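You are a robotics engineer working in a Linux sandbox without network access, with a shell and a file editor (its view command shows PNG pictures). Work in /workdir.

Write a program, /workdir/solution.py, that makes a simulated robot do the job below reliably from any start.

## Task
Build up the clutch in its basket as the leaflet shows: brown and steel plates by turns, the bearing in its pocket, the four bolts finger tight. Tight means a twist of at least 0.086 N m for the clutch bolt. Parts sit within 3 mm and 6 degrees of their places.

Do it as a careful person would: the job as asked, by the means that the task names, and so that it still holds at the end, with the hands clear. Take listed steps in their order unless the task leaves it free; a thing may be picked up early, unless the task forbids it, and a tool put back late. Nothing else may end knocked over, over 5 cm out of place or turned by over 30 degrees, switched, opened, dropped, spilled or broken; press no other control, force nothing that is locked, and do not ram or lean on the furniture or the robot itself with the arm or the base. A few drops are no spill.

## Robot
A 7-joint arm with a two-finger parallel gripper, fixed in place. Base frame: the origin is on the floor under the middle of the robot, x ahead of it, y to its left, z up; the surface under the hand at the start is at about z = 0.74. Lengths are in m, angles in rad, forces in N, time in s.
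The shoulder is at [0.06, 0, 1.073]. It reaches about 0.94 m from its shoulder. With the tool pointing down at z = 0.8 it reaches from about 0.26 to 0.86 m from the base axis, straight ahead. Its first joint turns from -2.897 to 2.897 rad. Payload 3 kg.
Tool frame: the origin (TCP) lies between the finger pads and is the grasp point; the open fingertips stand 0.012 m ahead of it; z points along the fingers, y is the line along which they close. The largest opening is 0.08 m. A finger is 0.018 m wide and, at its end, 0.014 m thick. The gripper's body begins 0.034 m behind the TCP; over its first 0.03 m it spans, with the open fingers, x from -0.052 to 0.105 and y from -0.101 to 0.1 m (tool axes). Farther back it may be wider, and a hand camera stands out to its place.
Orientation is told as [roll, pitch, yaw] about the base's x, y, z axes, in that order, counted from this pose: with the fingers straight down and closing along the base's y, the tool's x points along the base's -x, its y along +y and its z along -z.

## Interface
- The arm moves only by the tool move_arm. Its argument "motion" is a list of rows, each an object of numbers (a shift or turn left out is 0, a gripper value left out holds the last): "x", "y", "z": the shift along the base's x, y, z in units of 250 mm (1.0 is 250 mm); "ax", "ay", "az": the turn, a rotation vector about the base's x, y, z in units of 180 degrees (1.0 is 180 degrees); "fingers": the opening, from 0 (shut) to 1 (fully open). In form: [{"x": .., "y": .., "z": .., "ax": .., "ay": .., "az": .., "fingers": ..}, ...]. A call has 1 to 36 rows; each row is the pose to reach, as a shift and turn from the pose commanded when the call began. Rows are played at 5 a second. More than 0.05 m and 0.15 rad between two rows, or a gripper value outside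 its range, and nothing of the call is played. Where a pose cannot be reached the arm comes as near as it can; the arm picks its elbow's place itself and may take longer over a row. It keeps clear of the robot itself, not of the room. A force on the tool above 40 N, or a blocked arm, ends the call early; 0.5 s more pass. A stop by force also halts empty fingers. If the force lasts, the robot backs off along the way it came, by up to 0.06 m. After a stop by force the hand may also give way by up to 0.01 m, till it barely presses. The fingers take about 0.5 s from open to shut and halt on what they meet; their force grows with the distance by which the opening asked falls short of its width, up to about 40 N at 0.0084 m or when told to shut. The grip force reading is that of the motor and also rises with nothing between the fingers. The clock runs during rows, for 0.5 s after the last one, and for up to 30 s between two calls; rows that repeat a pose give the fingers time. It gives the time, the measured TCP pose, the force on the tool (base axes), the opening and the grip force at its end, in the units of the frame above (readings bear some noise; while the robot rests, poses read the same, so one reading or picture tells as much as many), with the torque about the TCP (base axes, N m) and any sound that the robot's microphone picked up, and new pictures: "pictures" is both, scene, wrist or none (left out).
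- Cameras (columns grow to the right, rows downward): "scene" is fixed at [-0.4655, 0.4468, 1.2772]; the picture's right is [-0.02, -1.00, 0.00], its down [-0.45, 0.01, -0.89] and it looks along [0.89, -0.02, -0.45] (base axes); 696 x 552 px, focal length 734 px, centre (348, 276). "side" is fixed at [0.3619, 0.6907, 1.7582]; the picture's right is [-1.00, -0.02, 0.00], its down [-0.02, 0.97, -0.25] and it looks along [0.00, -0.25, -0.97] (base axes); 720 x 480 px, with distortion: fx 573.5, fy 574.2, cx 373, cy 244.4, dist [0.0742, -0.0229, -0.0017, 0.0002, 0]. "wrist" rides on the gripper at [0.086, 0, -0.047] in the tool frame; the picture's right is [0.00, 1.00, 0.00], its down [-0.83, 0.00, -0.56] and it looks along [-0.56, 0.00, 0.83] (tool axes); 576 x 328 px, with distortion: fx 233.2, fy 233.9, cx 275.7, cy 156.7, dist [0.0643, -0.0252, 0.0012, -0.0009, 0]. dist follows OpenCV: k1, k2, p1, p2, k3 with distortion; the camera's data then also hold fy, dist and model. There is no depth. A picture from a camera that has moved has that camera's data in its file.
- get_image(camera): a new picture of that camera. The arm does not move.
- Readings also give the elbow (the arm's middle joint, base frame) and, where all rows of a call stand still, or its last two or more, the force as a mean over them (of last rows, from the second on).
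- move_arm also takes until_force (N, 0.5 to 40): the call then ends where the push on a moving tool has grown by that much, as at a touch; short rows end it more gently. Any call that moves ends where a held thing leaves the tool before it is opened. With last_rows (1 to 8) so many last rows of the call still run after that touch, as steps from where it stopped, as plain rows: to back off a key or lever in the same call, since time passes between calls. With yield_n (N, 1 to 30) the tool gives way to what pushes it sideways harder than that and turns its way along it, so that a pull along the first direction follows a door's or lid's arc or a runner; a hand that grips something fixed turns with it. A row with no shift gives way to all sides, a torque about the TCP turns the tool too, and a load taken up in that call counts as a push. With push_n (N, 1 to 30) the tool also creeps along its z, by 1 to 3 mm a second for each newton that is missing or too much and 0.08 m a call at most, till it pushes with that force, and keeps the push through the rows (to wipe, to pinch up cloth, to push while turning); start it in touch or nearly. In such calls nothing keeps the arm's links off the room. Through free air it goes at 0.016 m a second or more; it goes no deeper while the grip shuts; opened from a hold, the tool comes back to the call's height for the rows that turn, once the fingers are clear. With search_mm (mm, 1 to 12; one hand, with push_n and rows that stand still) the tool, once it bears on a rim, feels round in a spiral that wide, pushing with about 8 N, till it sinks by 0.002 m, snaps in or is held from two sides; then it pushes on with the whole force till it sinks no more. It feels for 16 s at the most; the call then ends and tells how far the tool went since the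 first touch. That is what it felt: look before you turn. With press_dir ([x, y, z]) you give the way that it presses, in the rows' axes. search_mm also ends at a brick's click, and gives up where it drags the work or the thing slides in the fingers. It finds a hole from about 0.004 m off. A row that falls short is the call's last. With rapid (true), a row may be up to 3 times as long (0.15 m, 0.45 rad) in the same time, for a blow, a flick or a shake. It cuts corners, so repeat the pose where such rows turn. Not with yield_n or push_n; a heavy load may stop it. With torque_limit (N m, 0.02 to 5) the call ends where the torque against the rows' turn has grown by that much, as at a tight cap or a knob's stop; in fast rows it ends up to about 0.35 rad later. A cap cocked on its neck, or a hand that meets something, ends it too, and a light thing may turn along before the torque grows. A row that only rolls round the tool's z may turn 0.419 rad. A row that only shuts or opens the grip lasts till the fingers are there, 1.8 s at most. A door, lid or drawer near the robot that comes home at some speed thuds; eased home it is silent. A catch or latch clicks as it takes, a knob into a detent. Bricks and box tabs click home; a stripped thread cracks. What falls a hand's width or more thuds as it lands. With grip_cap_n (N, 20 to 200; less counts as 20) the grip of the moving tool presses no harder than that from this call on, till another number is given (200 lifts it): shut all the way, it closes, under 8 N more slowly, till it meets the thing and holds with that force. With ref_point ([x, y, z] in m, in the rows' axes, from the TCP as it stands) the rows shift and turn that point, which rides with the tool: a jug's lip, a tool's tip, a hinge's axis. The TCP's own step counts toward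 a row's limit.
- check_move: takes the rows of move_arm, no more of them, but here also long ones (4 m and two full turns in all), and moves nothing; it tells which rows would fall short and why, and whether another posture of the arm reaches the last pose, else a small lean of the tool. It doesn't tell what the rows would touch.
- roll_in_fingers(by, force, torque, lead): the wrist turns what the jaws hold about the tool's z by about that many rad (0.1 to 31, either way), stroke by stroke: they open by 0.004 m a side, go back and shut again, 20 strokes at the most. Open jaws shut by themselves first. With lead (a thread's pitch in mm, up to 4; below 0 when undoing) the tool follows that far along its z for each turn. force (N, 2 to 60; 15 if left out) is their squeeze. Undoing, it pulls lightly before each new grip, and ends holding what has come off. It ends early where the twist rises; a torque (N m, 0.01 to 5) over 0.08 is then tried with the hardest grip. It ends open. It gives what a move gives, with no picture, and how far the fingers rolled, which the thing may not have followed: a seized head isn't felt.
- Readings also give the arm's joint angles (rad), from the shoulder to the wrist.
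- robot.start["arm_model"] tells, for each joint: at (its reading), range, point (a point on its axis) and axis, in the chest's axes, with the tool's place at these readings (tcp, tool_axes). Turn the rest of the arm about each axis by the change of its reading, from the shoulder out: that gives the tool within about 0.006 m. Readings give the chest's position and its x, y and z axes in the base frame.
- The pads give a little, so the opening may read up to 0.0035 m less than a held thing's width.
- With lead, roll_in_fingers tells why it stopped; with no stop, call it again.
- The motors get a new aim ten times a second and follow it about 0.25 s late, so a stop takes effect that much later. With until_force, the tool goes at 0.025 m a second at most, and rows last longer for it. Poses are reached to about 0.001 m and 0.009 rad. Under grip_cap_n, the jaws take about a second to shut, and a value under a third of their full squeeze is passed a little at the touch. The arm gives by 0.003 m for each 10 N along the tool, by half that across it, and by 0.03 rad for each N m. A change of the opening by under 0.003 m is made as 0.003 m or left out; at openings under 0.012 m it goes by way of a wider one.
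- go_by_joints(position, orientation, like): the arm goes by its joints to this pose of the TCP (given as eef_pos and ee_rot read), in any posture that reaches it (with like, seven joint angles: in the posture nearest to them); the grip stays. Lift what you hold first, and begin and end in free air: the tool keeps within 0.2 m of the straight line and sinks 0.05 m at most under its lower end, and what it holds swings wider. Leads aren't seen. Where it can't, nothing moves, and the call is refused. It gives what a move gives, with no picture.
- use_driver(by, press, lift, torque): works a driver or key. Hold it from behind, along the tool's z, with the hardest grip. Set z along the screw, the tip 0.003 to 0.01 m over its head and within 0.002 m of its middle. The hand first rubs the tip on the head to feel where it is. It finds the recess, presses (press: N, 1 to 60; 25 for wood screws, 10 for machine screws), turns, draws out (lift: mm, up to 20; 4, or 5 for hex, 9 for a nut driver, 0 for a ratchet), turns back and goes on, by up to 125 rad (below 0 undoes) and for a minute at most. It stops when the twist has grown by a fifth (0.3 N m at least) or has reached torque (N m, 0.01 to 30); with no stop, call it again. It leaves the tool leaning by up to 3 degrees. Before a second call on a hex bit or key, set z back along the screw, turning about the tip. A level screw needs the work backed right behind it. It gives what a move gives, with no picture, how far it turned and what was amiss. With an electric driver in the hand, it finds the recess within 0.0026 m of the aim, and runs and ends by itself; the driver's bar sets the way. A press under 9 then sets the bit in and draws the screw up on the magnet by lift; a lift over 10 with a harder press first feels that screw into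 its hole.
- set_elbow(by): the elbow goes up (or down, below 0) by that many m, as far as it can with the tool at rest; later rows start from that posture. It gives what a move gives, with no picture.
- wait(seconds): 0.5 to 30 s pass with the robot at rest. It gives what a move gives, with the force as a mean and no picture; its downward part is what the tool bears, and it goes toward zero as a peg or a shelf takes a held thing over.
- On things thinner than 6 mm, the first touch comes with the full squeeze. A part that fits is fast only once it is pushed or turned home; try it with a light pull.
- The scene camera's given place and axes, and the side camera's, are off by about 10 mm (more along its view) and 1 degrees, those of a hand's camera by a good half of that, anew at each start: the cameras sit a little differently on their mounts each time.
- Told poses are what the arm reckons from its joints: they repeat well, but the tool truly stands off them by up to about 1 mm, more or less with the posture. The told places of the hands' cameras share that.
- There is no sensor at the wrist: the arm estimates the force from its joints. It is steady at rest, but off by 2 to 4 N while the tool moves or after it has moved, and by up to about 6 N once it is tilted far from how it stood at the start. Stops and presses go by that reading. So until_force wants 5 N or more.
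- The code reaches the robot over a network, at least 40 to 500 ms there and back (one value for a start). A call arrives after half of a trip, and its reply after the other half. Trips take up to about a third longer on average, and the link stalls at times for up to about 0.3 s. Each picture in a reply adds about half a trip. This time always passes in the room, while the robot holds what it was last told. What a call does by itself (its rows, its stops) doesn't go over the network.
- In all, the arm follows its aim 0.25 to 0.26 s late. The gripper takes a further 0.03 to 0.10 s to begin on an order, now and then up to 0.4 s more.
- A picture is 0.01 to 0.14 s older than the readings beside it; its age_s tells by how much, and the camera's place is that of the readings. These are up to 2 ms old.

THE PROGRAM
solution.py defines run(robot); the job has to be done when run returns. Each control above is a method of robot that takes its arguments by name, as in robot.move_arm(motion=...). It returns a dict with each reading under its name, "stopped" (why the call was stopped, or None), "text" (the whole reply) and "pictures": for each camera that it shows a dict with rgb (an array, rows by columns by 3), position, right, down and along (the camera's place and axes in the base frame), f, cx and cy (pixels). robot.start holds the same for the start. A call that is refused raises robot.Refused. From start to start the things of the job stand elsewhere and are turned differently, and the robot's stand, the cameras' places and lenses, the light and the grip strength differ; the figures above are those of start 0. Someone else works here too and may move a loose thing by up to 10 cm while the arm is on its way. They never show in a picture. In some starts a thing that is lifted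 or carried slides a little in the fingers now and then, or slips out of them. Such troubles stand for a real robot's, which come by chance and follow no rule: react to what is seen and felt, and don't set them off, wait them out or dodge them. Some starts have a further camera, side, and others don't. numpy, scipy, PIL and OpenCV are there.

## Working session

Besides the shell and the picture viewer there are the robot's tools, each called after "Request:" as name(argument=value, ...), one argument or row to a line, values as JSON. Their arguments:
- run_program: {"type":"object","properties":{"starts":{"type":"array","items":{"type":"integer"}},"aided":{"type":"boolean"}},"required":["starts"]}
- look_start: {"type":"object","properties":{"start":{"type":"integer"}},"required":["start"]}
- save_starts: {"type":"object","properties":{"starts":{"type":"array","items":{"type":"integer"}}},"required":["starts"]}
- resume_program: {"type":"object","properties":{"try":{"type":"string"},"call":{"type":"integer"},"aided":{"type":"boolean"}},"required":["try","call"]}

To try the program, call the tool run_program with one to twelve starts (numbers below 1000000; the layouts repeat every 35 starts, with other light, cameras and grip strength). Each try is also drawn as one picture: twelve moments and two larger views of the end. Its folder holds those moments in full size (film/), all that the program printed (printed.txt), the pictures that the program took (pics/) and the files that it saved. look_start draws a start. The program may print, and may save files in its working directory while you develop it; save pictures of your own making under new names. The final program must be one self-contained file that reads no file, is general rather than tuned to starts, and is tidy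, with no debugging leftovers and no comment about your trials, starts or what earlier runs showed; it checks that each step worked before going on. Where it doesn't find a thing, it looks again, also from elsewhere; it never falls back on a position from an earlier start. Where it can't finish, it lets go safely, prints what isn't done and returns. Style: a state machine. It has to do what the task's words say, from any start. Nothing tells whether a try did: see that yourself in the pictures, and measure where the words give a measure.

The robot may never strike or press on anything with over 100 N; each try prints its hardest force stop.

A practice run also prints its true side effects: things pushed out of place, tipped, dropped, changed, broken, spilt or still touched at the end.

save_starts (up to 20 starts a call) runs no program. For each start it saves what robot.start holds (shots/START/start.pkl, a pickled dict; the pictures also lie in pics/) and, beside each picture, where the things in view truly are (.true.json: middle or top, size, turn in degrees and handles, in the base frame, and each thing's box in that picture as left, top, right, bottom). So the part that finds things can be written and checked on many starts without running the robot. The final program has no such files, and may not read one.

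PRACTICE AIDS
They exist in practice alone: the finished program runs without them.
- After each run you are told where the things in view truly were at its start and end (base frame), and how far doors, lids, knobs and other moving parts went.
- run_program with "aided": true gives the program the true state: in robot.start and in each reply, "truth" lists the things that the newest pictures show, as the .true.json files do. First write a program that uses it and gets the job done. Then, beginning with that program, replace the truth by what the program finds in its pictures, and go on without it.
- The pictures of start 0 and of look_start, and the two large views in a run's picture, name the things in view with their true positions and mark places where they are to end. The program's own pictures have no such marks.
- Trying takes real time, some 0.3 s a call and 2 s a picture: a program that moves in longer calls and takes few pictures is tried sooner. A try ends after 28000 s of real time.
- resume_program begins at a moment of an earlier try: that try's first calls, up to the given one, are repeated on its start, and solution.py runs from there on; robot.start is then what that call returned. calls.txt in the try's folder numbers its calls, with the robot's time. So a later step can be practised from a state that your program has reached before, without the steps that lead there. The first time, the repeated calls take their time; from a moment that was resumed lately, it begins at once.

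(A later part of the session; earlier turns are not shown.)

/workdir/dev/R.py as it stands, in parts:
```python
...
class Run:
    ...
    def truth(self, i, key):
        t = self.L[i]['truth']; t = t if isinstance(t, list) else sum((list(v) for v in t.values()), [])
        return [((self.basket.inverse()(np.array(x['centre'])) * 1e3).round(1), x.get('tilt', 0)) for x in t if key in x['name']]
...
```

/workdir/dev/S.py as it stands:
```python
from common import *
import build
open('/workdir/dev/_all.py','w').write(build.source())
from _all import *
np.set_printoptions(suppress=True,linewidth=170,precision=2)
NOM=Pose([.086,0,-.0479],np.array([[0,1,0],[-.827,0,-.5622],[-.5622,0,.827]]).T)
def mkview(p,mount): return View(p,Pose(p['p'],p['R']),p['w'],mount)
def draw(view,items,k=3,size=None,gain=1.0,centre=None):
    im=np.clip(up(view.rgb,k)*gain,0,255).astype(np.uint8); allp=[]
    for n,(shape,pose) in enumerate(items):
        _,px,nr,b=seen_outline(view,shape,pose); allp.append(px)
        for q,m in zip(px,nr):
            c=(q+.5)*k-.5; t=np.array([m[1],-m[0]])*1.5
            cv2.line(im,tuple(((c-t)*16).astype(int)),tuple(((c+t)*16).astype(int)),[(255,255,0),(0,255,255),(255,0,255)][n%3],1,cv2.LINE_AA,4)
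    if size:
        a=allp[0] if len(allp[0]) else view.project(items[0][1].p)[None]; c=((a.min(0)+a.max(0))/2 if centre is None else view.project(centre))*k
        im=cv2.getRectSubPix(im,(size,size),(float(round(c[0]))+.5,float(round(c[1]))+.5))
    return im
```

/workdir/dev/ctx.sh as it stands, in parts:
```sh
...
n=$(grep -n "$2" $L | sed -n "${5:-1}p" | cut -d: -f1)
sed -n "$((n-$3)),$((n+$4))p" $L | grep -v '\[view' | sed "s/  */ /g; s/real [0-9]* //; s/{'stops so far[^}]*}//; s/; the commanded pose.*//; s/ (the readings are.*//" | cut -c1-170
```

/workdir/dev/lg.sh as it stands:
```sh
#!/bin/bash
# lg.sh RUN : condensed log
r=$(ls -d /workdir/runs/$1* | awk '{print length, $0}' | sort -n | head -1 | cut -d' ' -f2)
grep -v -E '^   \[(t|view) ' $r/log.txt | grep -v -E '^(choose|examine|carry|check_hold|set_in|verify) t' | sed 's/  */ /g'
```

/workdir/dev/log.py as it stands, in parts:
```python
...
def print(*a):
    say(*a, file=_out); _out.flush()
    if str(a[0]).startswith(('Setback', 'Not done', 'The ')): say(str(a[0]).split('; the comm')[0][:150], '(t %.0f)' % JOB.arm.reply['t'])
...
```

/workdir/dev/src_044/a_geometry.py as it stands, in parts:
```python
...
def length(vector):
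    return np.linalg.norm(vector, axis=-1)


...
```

Request:
run_program(
  starts=[140,141,143,144,159,160,161,162,164,165,167,173],
  aided=true,
)

```text
start 140: the program ran to its end; ended at 1806 s after 907 calls; force stops 0; side effects: none; picture: runs/045_start140/film.png
truly, at the start (base frame, m): friction plate middle [0.325, 0.377, 0.752], turned -45.0 degrees; steel plate middle [0.464, 0.203, 0.751], turned -41.0 degrees; friction plate middle [0.161, 0.535, 0.752], turned -45.0 degrees; steel plate middle [0.553, 0.299, 0.751], turned -46.0 degrees; friction plate middle [0.255, 0.629, 0.752], turned -45.0 degrees; steel plate middle [0.67, 0.412, 0.748], turned -46.0 degrees; friction plate middle [0.349, 0.723, 0.752], turned -45.0 degrees; pressure plate middle [0.473, 0.595, 0.749], turned -126.0 degrees; clutch spring middle [0.325, 0.541, 0.752], turned -136.0 degrees; clutch spring middle [0.421, 0.668, 0.752], turned -20.0 degrees; clutch spring middle [0.338, 0.598, 0.752], turned 101.0 degrees; clutch spring middle [0.269, 0.527, 0.752], turned 157.0 degrees; lifter plate middle [0.225, 0.413, 0.749], turned -45.0 degrees; release bearing middle [0.409, 0.32, 0.745], turned -154.0 degrees; clutch bolt middle [0.436, 0.364, 0.748], turned -98.0 degrees; clutch bolt middle [0.455, 0.4, 0.748], turned 32.0 degrees
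truly, at the end (base frame, m): friction plate middle [0.421, 0.482, 0.767], turned 45.0 degrees; steel plate middle [0.421, 0.482, 0.77], turned -45.0 degrees; friction plate middle [0.421, 0.481, 0.772], turned -45.0 degrees; steel plate middle [0.42, 0.482, 0.775], turned -45.0 degrees; friction plate middle [0.421, 0.482, 0.777], turned -45.0 degrees; steel plate middle [0.42, 0.481, 0.78], turned -46.0 degrees; friction plate middle [0.421, 0.481, 0.782], turned 0.0 degrees; pressure plate middle [0.421, 0.481, 0.793], turned 135.0 degrees; clutch spring middle [0.42, 0.507, 0.801], turned -137.0 degrees; clutch spring middle [0.446, 0.481, 0.801], turned -19.0 degrees; clutch spring middle [0.421, 0.457, 0.801], turned 102.0 degrees; clutch spring middle [0.396, 0.482, 0.801], turned 140.0 degrees; lifter plate middle [0.42, 0.481, 0.816], turned 45.0 degrees; release bearing middle [0.271, 0.418, 0.745], turned 11.0 degrees; clutch bolt middle [0.421, 0.507, 0.818], turned -40.0 degrees; clutch bolt middle [0.421, 0.457, 0.818], turned -50.0 degrees
The clutch is built up and its bolts are tight. (t 1806)

start 141: the program ran to its end; ended at 1639 s after 984 calls; force stops 0; side effects: none; picture: runs/045_start141/film.png
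truly, at the start (base frame, m): friction plate middle [0.378, 0.456, 0.752], turned -49.0 degrees; steel plate middle [0.556, 0.293, 0.751], turned -46.0 degrees; friction plate middle [0.231, 0.606, 0.752], turned -45.0 degrees; steel plate middle [0.624, 0.404, 0.751], turned -45.0 degrees; friction plate middle [0.325, 0.7, 0.752], turned -45.0 degrees; steel plate middle [0.725, 0.459, 0.751], turned -49.0 degrees; friction plate middle [0.419, 0.794, 0.752], turned -45.0 degrees; pressure plate middle [0.585, 0.693, 0.749], turned -35.0 degrees; clutch spring middle [0.352, 0.553, 0.752], turned 73.0 degrees; clutch spring middle [0.403, 0.353, 0.752], turned 30.0 degrees; clutch spring middle [0.695, 0.613, 0.752], turned -117.0 degrees; clutch spring middle [0.384, 0.634, 0.752], turned 130.0 degrees; lifter plate middle [0.3, 0.521, 0.753], turned -40.0 degrees; release bearing middle [0.489, 0.384, 0.745], turned 176.0 degrees; clutch bolt middle [0.523, 0.478, 0.748], turned 69.0 degrees; clutch bolt middle [0.569, 0.46, 0.755], turned -45.0 degrees
truly, at the end (base frame, m): friction plate middle [0.492, 0.552, 0.767], turned 45.0 degrees; steel plate middle [0.492, 0.553, 0.77], turned -45.0 degrees; friction plate middle [0.492, 0.552, 0.772], turned -45.0 degrees; steel plate middle [0.492, 0.552, 0.775], turned 46.0 degrees; friction plate middle [0.491, 0.552, 0.777], turned -46.0 degrees; steel plate middle [0.491, 0.552, 0.78], turned -45.0 degrees; friction plate middle [0.491, 0.552, 0.782], turned 45.0 degrees; pressure plate middle [0.492, 0.553, 0.793], turned 45.0 degrees; clutch spring middle [0.492, 0.578, 0.801], turned 169.0 degrees; clutch spring middle [0.466, 0.552, 0.801], turned 54.0 degrees; clutch spring middle [0.517, 0.553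, 0.801], turned 122.0 degrees; clutch spring middle [0.491, 0.527, 0.801], turned 121.0 degrees; lifter plate middle [0.491, 0.552, 0.816], turned 45.0 degrees; release bearing middle [0.491, 0.553, 0.82], turned -114.0 degrees; clutch bolt middle [0.491, 0.527, 0.818], turned 0.0 degrees; clutch bolt middle [0.491, 0.577, 0.818], turned -116.0 degrees
Setback: the arm was stopped on its way: stopped in row 7: the held thing left the tool (t 352)
Setback: the arm was stopped on its way: stopped in row 9: the held thing left the tool (t 513)
Setback: the pressure plate does not sit in its place (t 528)
Setback: the hand was stopped on its way up: stopped in row 4: the held thing left the tool (t 634)
The clutch is built up and its bolts are tight. (t 1639)

start 143: the program ran to its end; ended at 1788 s after 883 calls; force stops 0; side effects: none; picture: runs/045_start143/film.png
truly, at the start (base frame, m): friction plate middle [0.216, 0.34, 0.752], turned -42.0 degrees; steel plate middle [0.374, 0.188, 0.751], turned -49.0 degrees; friction plate middle [0.054, 0.5, 0.752], turned -45.0 degrees; steel plate middle [0.466, 0.275, 0.751], turned -46.0 degrees; friction plate middle [0.156, 0.601, 0.752], turned -45.0 degrees; steel plate middle [0.573, 0.379, 0.75], turned -57.0 degrees; friction plate middle [0.243, 0.688, 0.752], turned -45.0 degrees; pressure plate middle [0.432, 0.551, 0.749], turned -122.0 degrees; clutch spring middle [0.382, 0.685, 0.752], turned -71.0 degrees; clutch spring middle [0.29, 0.556, 0.752], turned -142.0 degrees; clutch spring middle [0.352, 0.625, 0.752], turned 41.0 degrees; clutch spring middle [0.52, 0.464, 0.752], turned -7.0 degrees; lifter plate middle [0.185, 0.469, 0.743], turned -45.0 degrees; release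 bearing middle [0.292, 0.26, 0.745], turned -86.0 degrees; clutch bolt middle [0.326, 0.355, 0.748], turned -10.0 degrees; clutch bolt middle [0.374, 0.375, 0.748], turned -9.0 degrees
truly, at the end (base frame, m): friction plate middle [0.315, 0.447, 0.767], turned 45.0 degrees; steel plate middle [0.315, 0.446, 0.77], turned -45.0 degrees; friction plate middle [0.315, 0.447, 0.772], turned -45.0 degrees; steel plate middle [0.314, 0.446, 0.775], turned -45.0 degrees; friction plate middle [0.314, 0.446, 0.777], turned -45.0 degrees; steel plate middle [0.315, 0.446, 0.78], turned -45.0 degrees; friction plate middle [0.314, 0.446, 0.782], turned -45.0 degrees; pressure plate middle [0.314, 0.446, 0.793], turned -45.0 degrees; clutch spring middle [0.339, 0.445, 0.801], turned -27.0 degrees; clutch spring middle [0.289, 0.447, 0.801], turned -173.0 degrees; clutch spring middle [0.314, 0.421, 0.801], turned 40.0 degrees; clutch spring middle [0.314, 0.472, 0.801], turned 7.0 degrees; lifter plate middle [0.314, 0.446, 0.816], turned -45.0 degrees; release bearing middle [0.314, 0.446, 0.82], turned -74.0 degrees; clutch bolt middle [0.315, 0.471, 0.818], turned -34.0 degrees; clutch bolt middle [0.315, 0.421, 0.818], turned -63.0 degrees
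Setback: the spring is not where it was (t 609)
The clutch is built up and its bolts are tight. (t 1788)

start 144: the program ran to its end; ended at 1661 s after 883 calls; force stops 2, the hardest at 40 N; side effects: none; picture: runs/045_start144/film.png
truly, at the start (base frame, m): friction plate middle [0.257, 0.37, 0.752], turned -40.0 degrees; steel plate middle [0.396, 0.216, 0.751], turned -47.0 degrees; friction plate middle [0.09, 0.535, 0.752], turned -45.0 degrees; steel plate middle [0.494, 0.305, 0.751], turned -45.0 degrees; friction plate middle [0.191, 0.63, 0.752], turned -45.0 degrees; steel plate middle [0.581, 0.437, 0.747], turned -40.0 degrees; friction plate middle [0.278, 0.723, 0.752], turned -45.0 degrees; pressure plate middle [0.368, 0.647, 0.749], turned -38.0 degrees; clutch spring middle [0.431, 0.575, 0.752], turned 155.0 degrees; clutch spring middle [0.138, 0.376, 0.752], turned 95.0 degrees; clutch spring middle [0.273, 0.542, 0.752], turned 146.0 degrees; clutch spring middle [0.465, 0.547, 0.752], turned -93.0 degrees; lifter plate middle [0.153, 0.447, 0.753], turned -51.0 degrees; release bearing middle [0.353, 0.294, 0.745], turned 134.0 degrees; clutch bolt middle [0.369, 0.394, 0.748], turned 0.0 degrees; clutch bolt middle [0.413, 0.338, 0.748], turned -76.0 degrees
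truly, at the end (base frame, m): friction plate middle [0.35, 0.482, 0.767], turned 45.0 degrees; steel plate middle [0.349, 0.482, 0.77], turned -45.0 degrees; friction plate middle [0.351, 0.481, 0.772], turned -45.0 degrees; steel plate middle [0.35, 0.481, 0.775], turned -46.0 degrees; friction plate middle [0.35, 0.482, 0.777], turned -44.0 degrees; steel plate middle [0.35, 0.482, 0.78], turned 0.0 degrees; friction plate middle [0.35, 0.482, 0.782], turned -45.0 degrees; pressure plate middle [0.35, 0.481, 0.793], turned -45.0 degrees; clutch spring middle [0.375, 0.482, 0.801], turned 154.0 degrees; clutch spring middle [0.325, 0.482, 0.801], turned 138.0 degrees; clutch spring middle [0.35, 0.507, 0.801], turned 149.0 degrees; clutch spring middle [0.35, 0.457, 0.801], turned -75.0 degrees; lifter plate middle [0.35, 0.482, 0.816], turned 45.0 degrees; release bearing middle [0.35, 0.482, 0.82], turned 82.0 degrees; clutch bolt middle [0.35, 0.457, 0.818], turned -11.0 degrees; clutch bolt middle [0.35, 0.507, 0.818], turned -42.0 degrees
Setback: the fingers lost the bolt's head (t 1519)
Setback: the fingers lost the bolt's head (t 1566)
The clutch is built up and its bolts are tight. (t 1661)

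start 159: the program ran to its end; ended at 1582 s after 926 calls; force stops 1, the hardest at 40 N; side effects: none; picture: runs/045_start159/film.png
truly, at the start (base frame, m): friction plate middle [0.543, 0.136, 0.752], turned -85.0 degrees; steel plate middle [0.549, -0.08, 0.751], turned -88.0 degrees; friction plate middle [0.536, 0.352, 0.752], turned -92.0 degrees; steel plate middle [0.67, -0.079, 0.751], turned -87.0 degrees; friction plate middle [0.675, 0.365, 0.752], turned -90.0 degrees; steel plate middle [0.844, -0.102, 0.747], turned -104.0 degrees; friction plate middle [0.81, 0.362, 0.752], turned -91.0 degrees; pressure plate middle [0.841, 0.111, 0.749], turned 152.0 degrees; clutch spring middle [0.803, 0.223, 0.752], turned 51.0 degrees; clutch spring middle [0.818, 0.012, 0.752], turned 61.0 degrees; clutch spring middle [0.729, 0.243, 0.752], turned 27.0 degrees; clutch spring middle [0.883, 0.227, 0.752], turned -145.0 degrees; lifter plate middle [0.545, 0.251, 0.753], turned -88.0 degrees; release bearing middle [0.494, 0.027, 0.745], turned 69.0 degrees; clutch bolt middle [0.551, 0.035, 0.748], turned -14.0 degrees; clutch bolt middle [0.692, 0.065, 0.748], turned 174.0 degrees
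truly, at the end (base frame, m): friction plate middle [0.688, 0.143, 0.767], turned 0.0 degrees; steel plate middle [0.688, 0.143, 0.77], turned -91.0 degrees; friction plate middle [0.689, 0.143, 0.772], turned -90.0 degrees; steel plate middle [0.689, 0.143, 0.775], turned -91.0 degrees; friction plate middle [0.688, 0.144, 0.777], turned -90.0 degrees; steel plate middle [0.688, 0.143, 0.78], turned -180.0 degrees; friction plate middle [0.688, 0.143, 0.782], turned -90.0 degrees; pressure plate middle [0.687, 0.143, 0.793], turned -90.0 degrees; clutch spring middle [0.67, 0.126, 0.801], turned 50.0 degrees; clutch spring middle [0.706, 0.161, 0.801], turned 93.0 degrees; clutch spring middle [0.67, 0.161, 0.801], turned 55.0 degrees; clutch spring middle [0.705, 0.125, 0.801], turned 78.0 degrees; lifter plate middle [0.687, 0.143, 0.816], turned 0.0 degrees; release bearing middle [0.687, 0.143, 0.82], turned 141.0 degrees; clutch bolt middle [0.706, 0.161, 0.818], turned -85.0 degrees; clutch bolt middle [0.67, 0.125, 0.818], turned -79.0 degrees
Setback: the arm was stopped on its way: stopped in row 4: the held thing left the tool (t 1060)
The clutch is built up and its bolts are tight. (t 1582)

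start 160: the program ran to its end; ended at 1767 s after 951 calls; force stops 0; side effects: none; picture: runs/045_start160/film.png
truly, at the start (base frame, m): friction plate middle [0.189, 0.412, 0.75], turned -45.0 degrees; steel plate middle [0.391, 0.207, 0.748], turned -45.0 degrees; friction plate middle [0.054, 0.571, 0.752], turned -45.0 degrees; steel plate middle [0.461, 0.308, 0.751], turned -40.0 degrees; friction plate middle [0.199, 0.629, 0.748], turned -49.0 degrees; steel plate middle [0.591, 0.436, 0.747], turned -47.0 degrees; friction plate middle [0.252, 0.762, 0.752], turned -51.0 degrees; pressure plate middle [0.415, 0.588, 0.749], turned -73.0 degrees; clutch spring middle [0.063, 0.456, 0.752], turned 147.0 degrees; clutch spring middle [0.452, 0.444, 0.752], turned -153.0 degrees; clutch spring middle [0.321, 0.683, 0.752], turned -136.0 degrees; clutch spring middle [0.286, 0.599, 0.752], turned 147.0 degrees; lifter plate middle [0.13, 0.489, 0.753], turned -45.0 degrees; release bearing middle [0.27, 0.35, 0.745], turned -169.0 degrees; clutch bolt middle [0.32, 0.369, 0.748], turned -42.0 degrees; clutch bolt middle [0.392, 0.425, 0.755], turned -45.0 degrees
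truly, at the end (base frame, m): friction plate middle [0.315, 0.517, 0.772], turned -45.0 degrees; steel plate middle [0.315, 0.516, 0.775], turned -45.0 degrees; friction plate middle [0.315, 0.518, 0.767], turned -45.0 degrees; steel plate middle [0.315, 0.517, 0.77], turned 45.0 degrees; friction plate middle [0.314, 0.518, 0.782], turned 0.0 degrees; steel plate middle [0.315, 0.517, 0.78], turned 0.0 degrees; friction plate middle [0.314, 0.517, 0.777], turned -45.0 degrees; pressure plate middle [0.315, 0.517, 0.793], turned -136.0 degrees; clutch spring middle [0.29, 0.518, 0.801], turned 26.0 degrees; clutch spring middle [0.314, 0.542, 0.801], turned 176.0 degrees; clutch spring middle [0.339, 0.516, 0.801], turned -153.0 degrees; clutch spring middle [0.314, 0.491, 0.801], turned 102.0 degrees; lifter plate middle [0.315, 0.517, 0.816], turned -44.0 degrees; release bearing middle [0.314, 0.517, 0.82], turned -126.0 degrees; clutch bolt middle [0.315, 0.492, 0.818], turned -69.0 degrees; clutch bolt middle [0.315, 0.542, 0.818], turned -72.0 degrees
Setback: the arm was stopped on its way: stopped in row 3: the held thing left the tool (t 1127)
Setback: the hand was stopped on its way up: stopped in row 4: the held thing left the tool (t 1184)
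Setback: the hand was stopped on its way up: stopped in row 4: the held thing left the tool (t 1240)
Setback: the hand was stopped on its way up: stopped in row 4: the held thing left the tool (t 1288)
Setback: the hand was stopped on its way up: stopped in row 4: the held thing left the tool (t 1339)
The clutch is built up and its bolts are tight. (t 1767)

start 161: the program ran to its end; ended at 1428 s after 828 calls; force stops 0; side effects: none; picture: runs/045_start161/film.png
truly, at the start (base frame, m): friction plate middle [0.494, 0.275, 0.752], turned -49.0 degrees; steel plate middle [0.663, 0.081, 0.747], turned -43.0 degrees; friction plate middle [0.337, 0.429, 0.752], turned -45.0 degrees; steel plate middle [0.747, 0.201, 0.751], turned -40.0 degrees; friction plate middle [0.425, 0.51, 0.752], turned -45.0 degrees; steel plate middle [0.854, 0.306, 0.749], turned -44.0 degrees; friction plate middle [0.525, 0.617, 0.752], turned -45.0 degrees; pressure plate middle [0.704, 0.458, 0.749], turned -43.0 degrees; clutch spring middle [0.616, 0.513, 0.752], turned -2.0 degrees; clutch spring middle [0.538, 0.49, 0.752], turned -48.0 degrees; clutch spring middle [0.613, 0.575, 0.752], turned -62.0 degrees; clutch spring middle [0.488, 0.402, 0.752], turned 98.0 degrees; lifter plate middle [0.403, 0.338, 0.753], turned -46.0 degrees; release bearing middle [0.595, 0.158, 0.745], turned -38.0 degrees; clutch bolt middle [0.555, 0.188, 0.748], turned 97.0 degrees; clutch bolt middle [0.652, 0.211, 0.748], turned -135.0 degrees
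truly, at the end (base frame, m): friction plate middle [0.597, 0.376, 0.772], turned -45.0 degrees; steel plate middle [0.598, 0.376, 0.775], turned -45.0 degrees; friction plate middle [0.597, 0.376, 0.767], turned -135.0 degrees; steel plate middle [0.597, 0.376, 0.77], turned -134.0 degrees; friction plate middle [0.598, 0.376, 0.777], turned -136.0 degrees; steel plate middle [0.597, 0.376, 0.78], turned 134.0 degrees; friction plate middle [0.597, 0.377, 0.782], turned -135.0 degrees; pressure plate middle [0.597, 0.375, 0.793], turned 135.0 degrees; clutch spring middle [0.597, 0.351, 0.801], turned -47.0 degrees; clutch spring middle [0.597, 0.401, 0.801], turned -62.0 degrees; clutch spring middle [0.622, 0.375, 0.801], turned -78.0 degrees; clutch spring middle [0.572, 0.376, 0.801], turned 53.0 degrees; lifter plate middle [0.597, 0.376, 0.816], turned -45.0 degrees; release bearing middle [0.597, 0.375, 0.82], turned 3.0 degrees; clutch bolt middle [0.598, 0.4, 0.818], turned -70.0 degrees; clutch bolt middle [0.573, 0.375, 0.818], turned -75.0 degrees
The clutch is built up and its bolts are tight. (t 1428)

start 162: the program ran to its end; ended at 1409 s after 819 calls; force stops 0; side effects: none; picture: runs/045_start162/film.png
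truly, at the start (base frame, m): friction plate middle [0.203, 0.398, 0.752], turned -49.0 degrees; steel plate middle [0.387, 0.233, 0.751], turned -46.0 degrees; friction plate middle [0.042, 0.551, 0.751], turned -45.0 degrees; steel plate middle [0.462, 0.335, 0.751], turned -44.0 degrees; friction plate middle [0.136, 0.653, 0.752], turned -46.0 degrees; steel plate middle [0.569, 0.453, 0.75], turned -41.0 degrees; friction plate middle [0.243, 0.759, 0.752], turned -45.0 degrees; pressure plate middle [0.345, 0.639, 0.749], turned -107.0 degrees; clutch spring middle [0.087, 0.454, 0.752], turned -114.0 degrees; clutch spring middle [0.346, 0.32, 0.752], turned -179.0 degrees; clutch spring middle [0.413, 0.569, 0.752], turned 150.0 degrees; clutch spring middle [0.154, 0.55, 0.752], turned -69.0 degrees; lifter plate middle [0.13, 0.491, 0.753], turned -48.0 degrees; release bearing middle [0.286, 0.274, 0.745], turned 138.0 degrees; clutch bolt middle [0.324, 0.396, 0.748], turned 163.0 degrees; clutch bolt middle [0.358, 0.451, 0.748], turned 101.0 degrees
truly, at the end (base frame, m): friction plate middle [0.315, 0.517, 0.767], turned -45.0 degrees; steel plate middle [0.315, 0.517, 0.77], turned 45.0 degrees; friction plate middle [0.314, 0.517, 0.777], turned -45.0 degrees; steel plate middle [0.315, 0.517, 0.775], turned -45.0 degrees; friction plate middle [0.314, 0.517, 0.772], turned -45.0 degrees; steel plate middle [0.314, 0.517, 0.78], turned -45.0 degrees; friction plate middle [0.315, 0.517, 0.782], turned -45.0 degrees; pressure plate middle [0.315, 0.517, 0.793], turned 135.0 degrees; clutch spring middle [0.314, 0.543, 0.801], turned -130.0 degrees; clutch spring middle [0.289, 0.517, 0.801], turned -180.0 degrees; clutch spring middle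 [0.339, 0.518, 0.801], turned -180.0 degrees; clutch spring middle [0.314, 0.493, 0.801], turned -86.0 degrees; lifter plate middle [0.314, 0.517, 0.816], turned 45.0 degrees; release bearing middle [0.314, 0.517, 0.82], turned -172.0 degrees; clutch bolt middle [0.315, 0.542, 0.818], turned -28.0 degrees; clutch bolt middle [0.34, 0.517, 0.818], turned -47.0 degrees
The clutch is built up and its bolts are tight. (t 1409)

start 164: the program ran to its end; ended at 1512 s after 855 calls; force stops 0; side effects: none; picture: runs/045_start164/film.png
truly, at the start (base frame, m): friction plate middle [0.387, 0.378, 0.752], turned -45.0 degrees; steel plate middle [0.578, 0.194, 0.749], turned -29.0 degrees; friction plate middle [0.231, 0.535, 0.752], turned -45.0 degrees; steel plate middle [0.665, 0.294, 0.751], turned -45.0 degrees; friction plate middle [0.325, 0.629, 0.752], turned -45.0 degrees; steel plate middle [0.711, 0.42, 0.751], turned -41.0 degrees; friction plate middle [0.419, 0.723, 0.752], turned -45.0 degrees; pressure plate middle [0.61, 0.583, 0.749], turned -43.0 degrees; clutch spring middle [0.508, 0.672, 0.752], turned -11.0 degrees; clutch spring middle [0.457, 0.582, 0.752], turned -89.0 degrees; clutch spring middle [0.71, 0.536, 0.752], turned -73.0 degrees; clutch spring middle [0.537, 0.648, 0.752], turned 52.0 degrees; lifter plate middle [0.329, 0.483, 0.75], turned -34.0 degrees; release bearing middle [0.51, 0.315, 0.745], turned 144.0 degrees; clutch bolt middle [0.534, 0.354, 0.755], turned -45.0 degrees; clutch bolt middle [0.52, 0.417, 0.749], turned -18.0 degrees
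truly, at the end (base frame, m): friction plate middle [0.491, 0.482, 0.767], turned 45.0 degrees; steel plate middle [0.491, 0.481, 0.77], turned -45.0 degrees; friction plate middle [0.491, 0.481, 0.772], turned -45.0 degrees; steel plate middle [0.492, 0.481, 0.78], turned 45.0 degrees; friction plate middle [0.491, 0.481, 0.777], turned -45.0 degrees; steel plate middle [0.491, 0.481, 0.775], turned 45.0 degrees; friction plate middle [0.49, 0.481, 0.782], turned -45.0 degrees; pressure plate middle [0.491, 0.481, 0.793], turned -135.0 degrees; clutch spring middle [0.492, 0.457, 0.801], turned -13.0 degrees; clutch spring middle [0.466, 0.482, 0.801], turned -74.0 degrees; clutch spring middle [0.516, 0.481, 0.801], turned -29.0 degrees; clutch spring middle [0.492, 0.507, 0.801], turned 35.0 degrees; lifter plate middle [0.491, 0.482, 0.816], turned 45.0 degrees; release bearing middle [0.491, 0.481, 0.82], turned -112.0 degrees; clutch bolt middle [0.491, 0.507, 0.818], turned -36.0 degrees; clutch bolt middle [0.491, 0.457, 0.818], turned -37.0 degrees
The clutch is built up and its bolts are tight. (t 1512)

start 165: the program ran to its end; ended at 1756 s after 885 calls; force stops 0; side effects: none; picture: runs/045_start165/film.png
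truly, at the start (base frame, m): friction plate middle [0.423, 0.342, 0.752], turned -45.0 degrees; steel plate middle [0.58, 0.17, 0.751], turned -45.0 degrees; friction plate middle [0.271, 0.498, 0.752], turned -47.0 degrees; steel plate middle [0.67, 0.27, 0.751], turned -45.0 degrees; friction plate middle [0.362, 0.597, 0.752], turned -47.0 degrees; steel plate middle [0.8, 0.364, 0.747], turned -43.0 degrees; friction plate middle [0.455, 0.688, 0.752], turned -45.0 degrees; pressure plate middle [0.605, 0.554, 0.749], turned 48.0 degrees; clutch spring middle [0.468, 0.574, 0.752], turned -79.0 degrees; clutch spring middle [0.396, 0.507, 0.752], turned 50.0 degrees; clutch spring middle [0.639, 0.481, 0.752], turned -179.0 degrees; clutch spring middle [0.526, 0.637, 0.752], turned -159.0 degrees; lifter plate middle [0.344, 0.42, 0.753], turned -46.0 degrees; release bearing middle [0.473, 0.259, 0.745], turned -11.0 degrees; clutch bolt middle [0.542, 0.254, 0.748], turned -77.0 degrees; clutch bolt middle [0.589, 0.367, 0.748], turned 57.0 degrees
truly, at the end (base frame, m): friction plate middle [0.528, 0.446, 0.767], turned -45.0 degrees; steel plate middle [0.527, 0.446, 0.77], turned -135.0 degrees; friction plate middle [0.527, 0.447, 0.772], turned -135.0 degrees; steel plate middle [0.527, 0.446, 0.775], turned -135.0 degrees; friction plate middle [0.527, 0.445, 0.777], turned -135.0 degrees; steel plate middle [0.527, 0.446, 0.78], turned 136.0 degrees; friction plate middle [0.527, 0.446, 0.782], turned -135.0 degrees; pressure plate middle [0.526, 0.446, 0.793], turned -135.0 degrees; clutch spring middle [0.526, 0.471, 0.801], turned -78.0 degrees; clutch spring middle [0.501, 0.447, 0.801], turned 34.0 degrees; clutch spring middle [0.526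, 0.422, 0.801], turned -165.0 degrees; clutch spring middle [0.551, 0.446, 0.801], turned -174.0 degrees; lifter plate middle [0.526, 0.446, 0.816], turned -135.0 degrees; release bearing middle [0.526, 0.446, 0.82], turned -15.0 degrees; clutch bolt middle [0.527, 0.471, 0.818], turned -52.0 degrees; clutch bolt middle [0.527, 0.421, 0.818], turned -48.0 degrees
Setback: the bolt is not where it was (t 1158)
The clutch is built up and its bolts are tight. (t 1756)

start 167: the program ran to its end; ended at 1781 s after 957 calls; force stops 0; side effects: none; picture: runs/045_start167/film.png
truly, at the start (base frame, m): friction plate middle [0.317, 0.448, 0.752], turned -45.0 degrees; steel plate middle [0.449, 0.295, 0.747], turned -40.0 degrees; friction plate middle [0.161, 0.606, 0.752], turned -45.0 degrees; steel plate middle [0.564, 0.376, 0.751], turned -45.0 degrees; friction plate middle [0.255, 0.7, 0.752], turned -45.0 degrees; steel plate middle [0.689, 0.497, 0.748], turned -51.0 degrees; friction plate middle [0.397, 0.807, 0.748], turned -39.0 degrees; pressure plate middle [0.518, 0.65, 0.749], turned -45.0 degrees; clutch spring middle [0.328, 0.346, 0.752], turned -46.0 degrees; clutch spring middle [0.184, 0.499, 0.752], turned 50.0 degrees; clutch spring middle [0.347, 0.597, 0.752], turned 127.0 degrees; clutch spring middle [0.486, 0.737, 0.752], turned 47.0 degrees; lifter plate middle [0.233, 0.528, 0.753], turned -55.0 degrees; release bearing middle [0.421, 0.397, 0.745], turned 37.0 degrees; clutch bolt middle [0.386, 0.483, 0.748], turned 149.0 degrees; clutch bolt middle [0.467, 0.489, 0.748], turned -130.0 degrees
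truly, at the end (base frame, m): friction plate middle [0.42, 0.552, 0.767], turned 45.0 degrees; steel plate middle [0.421, 0.552, 0.775], turned 45.0 degrees; friction plate middle [0.421, 0.553, 0.772], turned -45.0 degrees; steel plate middle [0.42, 0.553, 0.77], turned -46.0 degrees; friction plate middle [0.42, 0.553, 0.777], turned -45.0 degrees; steel plate middle [0.421, 0.552, 0.78], turned -90.0 degrees; friction plate middle [0.42, 0.553, 0.782], turned -135.0 degrees; pressure plate middle [0.421, 0.552, 0.793], turned -135.0 degrees; clutch spring middle [0.395, 0.553, 0.801], turned -32.0 degrees; clutch spring middle [0.42, 0.577, 0.801], turned 32.0 degrees; clutch spring middle [0.42, 0.527, 0.801], turned -128.0 degrees; clutch spring middle [0.445, 0.552, 0.801], turned -73.0 degrees; lifter plate middle [0.42, 0.552, 0.816], turned -45.0 degrees; release bearing middle [0.42, 0.552, 0.82], turned 98.0 degrees; clutch bolt middle [0.421, 0.577, 0.818], turned -58.0 degrees; clutch bolt middle [0.421, 0.527, 0.818], turned -74.0 degrees
Setback: the hand was stopped on its way up: stopped in row 4: the held thing left the tool (t 333)
The clutch is built up and its bolts are tight. (t 1781)

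start 173: the program ran to its end; ended at 1367 s after 806 calls; force stops 0; side effects: none; picture: runs/045_start173/film.png
truly, at the start (base frame, m): friction plate middle [0.211, 0.411, 0.752], turned -46.0 degrees; steel plate middle [0.366, 0.244, 0.751], turned -50.0 degrees; friction plate middle [0.063, 0.561, 0.752], turned -46.0 degrees; steel plate middle [0.457, 0.332, 0.751], turned -43.0 degrees; friction plate middle [0.143, 0.657, 0.752], turned -43.0 degrees; steel plate middle [0.579, 0.458, 0.749], turned -49.0 degrees; friction plate middle [0.259, 0.77, 0.752], turned -50.0 degrees; pressure plate middle [0.405, 0.614, 0.749], turned -42.0 degrees; clutch spring middle [0.282, 0.646, 0.752], turned 14.0 degrees; clutch spring middle [0.506, 0.605, 0.752], turned 138.0 degrees; clutch spring middle [0.458, 0.56, 0.752], turned 62.0 degrees; clutch spring middle [0.242, 0.618, 0.752], turned -74.0 degrees; lifter plate middle [0.15, 0.502, 0.752], turned -54.0 degrees; release bearing middle [0.258, 0.34, 0.745], turned 146.0 degrees; clutch bolt middle [0.317, 0.375, 0.748], turned 58.0 degrees; clutch bolt middle [0.356, 0.442, 0.748], turned -39.0 degrees
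truly, at the end (base frame, m): friction plate middle [0.315, 0.517, 0.767], turned 45.0 degrees; steel plate middle [0.315, 0.516, 0.77], turned -45.0 degrees; friction plate middle [0.314, 0.517, 0.772], turned -45.0 degrees; steel plate middle [0.314, 0.516, 0.775], turned -45.0 degrees; friction plate middle [0.314, 0.517, 0.777], turned -44.0 degrees; steel plate middle [0.314, 0.517, 0.78], turned -45.0 degrees; friction plate middle [0.314, 0.518, 0.782], turned -45.0 degrees; pressure plate middle [0.315, 0.517, 0.793], turned -136.0 degrees; clutch spring middle [0.315, 0.543, 0.801], turned -16.0 degrees; clutch spring middle [0.339, 0.517, 0.801], turned -177.0 degrees; clutch spring middle [0.314, 0.492, 0.801], turned 62.0 degrees; clutch spring middle [0.289, 0.517, 0.801], turned -59.0 degrees; lifter plate middle [0.314, 0.517, 0.816], turned 45.0 degrees; release bearing middle [0.314, 0.517, 0.82], turned -179.0 degrees; clutch bolt middle [0.315, 0.492, 0.818], turned -26.0 degrees; clutch bolt middle [0.29, 0.517, 0.818], turned -37.0 degrees
The clutch is built up and its bolts are tight. (t 1367)
```

```bash
cd /workdir/dev; grep -l leant ../runs/045*/log.txt; ./lg.sh 045_start140 | grep -n -A22 'measure bearing' | cut -c1-170 | head -70
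```

```text
208: measure bearing q 0.94 at [-122.32 -106.44 9.71] tilt 0.0
209: measure bearing q 0.46 at [ -60.45 -246.28 12.92] tilt 89.7
210: measure bearing q 0.45 at [ 102.45 -202.02 13.31] tilt 88.9
211: measure bearing q 0.29 at [ -57.58 -198.03 12.96] tilt 89.6
212: measure bearing q 0.30 at [-139.03 -261.37 13.17] tilt 90.1
213: measure bearing q 0.39 at [ -1.08 -253.71 13.52] tilt 90.4
214: measure bearing q 0.42 at [-193.55 -200.08 12.98] tilt 89.2
215: measure bearing q 0.82 at [-122.83 -105.97 10.03] tilt 0.1
216-plan t 702
217- grasp cost 0.37 own 0.35 final True twist 47 lean 10 r 474 yaw 45 room 34 obstruction 0.00 tips 5.5
218-pick t 702
219- hover q 0.76 n 80 moved [-0.01 -0.04 0.07 0.48 0.1 0.01]
220- release at [ 0. 0. 85.], twist 81 lean 10 w 24.8
221- truly bearing off [-0.96 -0.2 -0.52] tilt 0 thought 0
222- hold same 0.61 n 68 other 0.57 n 66 [ 4.01 0.16 -2.18 10.81 14.3 4.3 ]
223- in hand q 0.61 n 68 moved [ 0.16 -0.04 -0.01 -3.93 -5.04 -1.79] slide 0.1
224- off by [-0.27 -0.25 0.3 3.98 -1.24 3. ]
225- part at [-0.12 0.38 85.2 ]
226- seated q 0.70 n 80 off [-0.18 0.04 1.06 -0.53 -0.36 0. ]
227- measure bolt q 0.62 at [-32.68 -82.18 7.36] tilt 101.0
228- measure bolt q 0.53 at [112.52 -49.75 7.4 ] tilt 101.0
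229- measure bolt q 0.57 at [-72.25 -95.4 7.41] tilt 101.0
230- measure bolt q 0.55 at [ 75.29 -146.37 7.4 ] tilt 101.0
231- measure bolt q 0.28 at [-114.78 -4.98 7.4 ] tilt 101.0
232- measure bolt q 0.30 at [118.94 250.29 8.47] tilt 76.0
233- measure bolt q 0.31 at [ -8.66 250.46 7.4 ] tilt 101.0
234- measure bolt q 0.51 at [-72.72 -94.73 7.46] tilt 101.0
235-plan t 752
236- grasp cost 4.39 own 1.30 final False twist 98 lean 0 r 522 yaw 96 room 29 obstruction 0.00 tips 1.5
237-pick t 752
```

View /workdir/runs/045_start140/film.png

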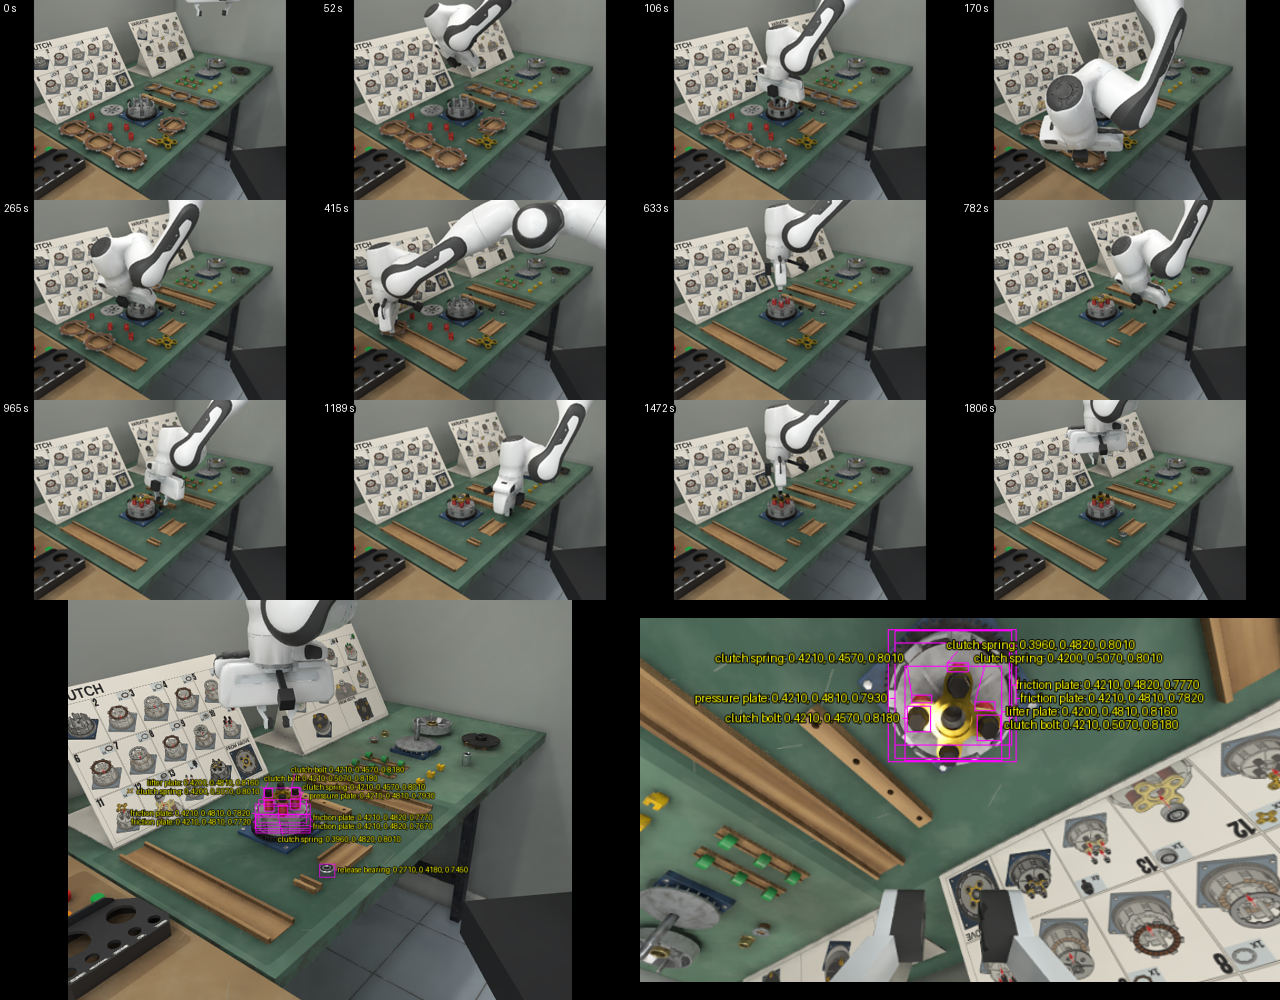

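```bash
cd /workdir/dev; cat > z9.py <<'EOF'
from R import *
r = Run('045_start140')
last = None
for i, v in enumerate(r.L):
    t = r.truth(i, 'bearing')
    if t and (last is None or length(t[0][0] - last) > 0.5):
        print(i, round(v['t']), t); last = t[0][0]
EOF
timeout 500 python3 z9.py
```

```text
0 5 [(array([-122.3, -105.9,    5.7]), 0)]
97 719 [(array([-0.1,  1.1, 97.7]), 0)]
99 730 [(array([-0.1,  1.1, 80.7]), 0)]
110 940 [(array([ 0.6, -1. , 80.7]), 0)]
120 1055 [(array([-0.1, -0.3, 80.7]), 0)]
121 1150 [(array([-0.1,  1.1, 80.7]), 0)]
132 1351 [(array([ 0.6,  0.4, 80.7]), 0)]
143 1561 [(array([-150.8,   60.9,    5.7]), 180)]
```

```bash
cd /workdir/dev; awk '/view 132\]/,/view 143\]/' ../runs/045_start140/log.txt | grep -v -E 'stroke|w 1[0-9]\.[0-9] g|w 19' | sed 's/  */ /g; s/real [0-9]* //' | cut -c1-175 | head -110
```

```text
 [view 132]
 seated q 0.61 n 44 off [-0.23 -0.07 0.17 0.12 -0.09 -0. ]
choose t 1351
examine t 1351
 [t 1355.3 n10 p [508.9 522. 818.1] err [ 0.2 -0.1 -1. 4.9 -1.8 -4.7] F [2.8, -0.2, 2.9, 0.02] w 79.9 g 0 ]
 [view 133]
 [t 1361.9 n23 p [541. 534.6 816.1] err [ 0.1 0.1 0.5 3.4 3.7 -0.2] F [1.6, -0.3, -0.4, -0.04] w 79.9 g 0 ]
 [view 134]
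 [t 1367.4 n17 p [544.5 520.4 815.5] err [-0.1 0.1 -0.1 -1. 4.9 0.6] F [1.2, 0.4, 1.0, -0.02] w 79.9 g 0 ]
 [view 135]
 measure bolt q 0.58 at [112.12 -49.53 7.39] tilt 101.0
plan t 1367
 grasp cost 3.13 own 0.00 final False twist 118 lean 0 r 706 yaw 121 room 21 obstruction 0.00 tips 1.5
pick t 1367
 [t 1378.5 n32 p [530.3 526. 784.1] err [-0.2 -0.6 0.3 -5.8 5.6 2. ] F [0.9, 0.4, 1.9, 0.02] w 21.5 g 0 ]
 [view 136]
 hover q 0.33 n 47 moved [-0.14 0.05 0.04 0. -0.16 -1.13]
 [t 1380.7 n4 p [530.3 527.2 784.3] err [ 0. 0.2 0.2 -1.9 -1.2 -0. ] F [1.2, 0.2, 1.6, 0.04] w 21.5 g 0 ]
 [t 1384.2 n13 p [530.2 527.9 753.4] err [-0.1 0.9 0.3 -1.9 -1.2 -0. ] F [1.5, 0.2, 1.6, -0.07] w 21.5 g 0 ]
put_down t 1387
 [t 1401.3 n2 p [419.4 302.9 754.3] err [ 0.6 -0.2 0.3 -1. 1.7 -8. ] F [1.7, 0.8, 1.3, -0.07] w 21.5 g 0 ]
 [t 1403.2 n5 p [419.2 303.4 794.4] err [ 0.4 0.3 0.4 -1. 1.7 -8. ] F [1.0, 0.1, -0.8, -0.09] w 21.5 g 0 ]
examine t 1403
 [t 1406.4 n9 p [447.6 275.8 811.2] err [ 0.8 0.5 0.1 -4.3 1.9 -0.4] F [1.0, 0.9, 0.7, -0.01] w 79.2 g 0 ]
 [view 137]
 [t 1410.3 n9 p [424.1 301. 816.9] err [-0.5 -0.1 0.3 7.9 1.5 -2. ] F [1.2, -0.2, 1.4, -0.08] w 79.2 g 0 ]
 [view 138]
 [t 1415.7 n17 p [422.6 315.6 816.9] err [-0. -0. 0.3 -1.8 -5.5 2.2] F [1.2, -0.9, 0.2, -0.11] w 79.2 g 0 ]
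 [view 139]
 measure bolt q 0.54 at [-126.11 -120.93 7.47] tilt 101.1
plan t 1416
 grasp cost 1.03 own 0.21 final True twist 84 lean 12 r 470 yaw 79 room 22 obstruction 0.00 tips 1.0
pick t 1416
 [t 1422.9 n16 p [421.8 299. 784.5] err [-0.2 0. -0.4 -2.3 0.8 1.5] F [1.3, 0.2, 1.0, -0.05] w 22.1 g 0 ]
 [view 140]
 hover q 0.28 n 48 moved [-0.02 0.46 0.18 0.17 0.06 1.31]
 [t 1427.0 n13 p [421.8 298.8 753.6] err [ 0. -0.2 0.1 0. 0. 0. ] F [0.0, 1.4, 3.4, -0.03] w 21.8 g 0 ]
carry t 1430
 release at [ 0. 0. 92.], twist -83 lean 89 w 14.2
check_hold t 1438
 [view 141]
set_in t 1438
 off by [ 0.27 0.3 0.09 -4.05 -2.75 0.12]
 part at [ 0.25 -0.73 92.14]
 [t 1441.9 n2 p [428.8 476.8 839.7] err [ 0.4 -0.6 0.2 -0.5 -0.9 -1. ] F [0.2, 0.2, 2.8, -0.08] w 21.1 g 0 ]
 [t 1443.5 n3 p [428.6 477.2 853.9] err [ 0.2 -0.2 -0.6 -0.5 -0.9 -1. ] F [0.1, 1.0, 0.3, -0.05] w 21.1 g 0 ]
centre_bolt t 1444
 [t 1448.5 n18 p [421.1 481.1 857.6] err [ 0.2 -0.2 0.8 1.7 2.3 -4.1] F [3.0, 0.7, -0.1, -0.01] w 21.1 g 0 ]
 [t 1450.2 n4 p [421.1 480.9 856. ] err [ 0. -0.2 -0.6 -0.3 2. -0. ] F [2.9, 0.5, 0.4, 0.0] w 21.1 g 0 ]
 [t 1451.8 n4 p [421.2 481. 857.1] err [ 0.1 -0.1 -0.5 -0.3 2. -0. ] F [2.7, 0.5, -0.3, -0.04] w 21.1 g 0 ]
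 [t 1454.1 n7 p [420.8 481. 842.6] err [-0.3 -0.1 -1. 0. 0. 0. ] F [2.2, 0.3, 1.7, 0.05] w 21.1 g 0 ]
 [t 1457.9 n7 p [420.7 481. 842.9] err [-0.4 -0.1 -0.7 0.3 -2. 8.2] F [2.0, -0.1, -0.4, -0.06] w 21.8 g 0 ]
carry t 1461
 release at [ 17.68 -17.68 79.4 ], twist 39 lean 0 w 12.2
check_hold t 1464
 [view 142]
set_in t 1464
 off by [-0.35 0.29 0.1 0. -0. -4.23]
 part at [ 17.7 -17.43 84.9 ]
 [t 1470.1 n2 p [446.2 482.4 842.8] err [0.5 0.9 0. 0. 0. 0. ] F [1.3, -1.3, 0.7, -0.03] w 20.5 g 0 ]
 [t 1471.6 n3 p [445.8 481.6 857.9] err [0.1 0.1 0.1 0. 0. 0. ] F [0.4, -0.8, 0.3, -0.04] w 20.5 g 0 ]
run_down t 1472
 [t 1476.4 n17 p [445.8 481.6 853.8] err [-0.1 0.3 0.5 2.2 -1.8 -1. ] F [1.3, -0.5, 0.8, -0.09] w 20.5 g 0 ]
 [t 1478.7 n7 p [445.7 481.5 839.9] err [-0.1 -0.1 0.1 0. 0. 0. ] F [1.6, -0.4, 2.0, -0.13] w 20.5 g 0 ]
 [t 1480.4 n4 p [446. 481.4 838.7] err [ 0.2 -0.2 -0.1 0. 0. 0. ] F [1.5, -0.5, 2.0, -0.15] w 20.5 g 0 ]
verify t 1559
 [t 1561.4 n6 p [430.7 477.5 878. ] err [ 0.3 0.1 -0.4 1.3 6.2 -3. ] F [2.3, -0.4, 0.1, -0.09] w 79.9 g 0 ]
 [view 143]
```

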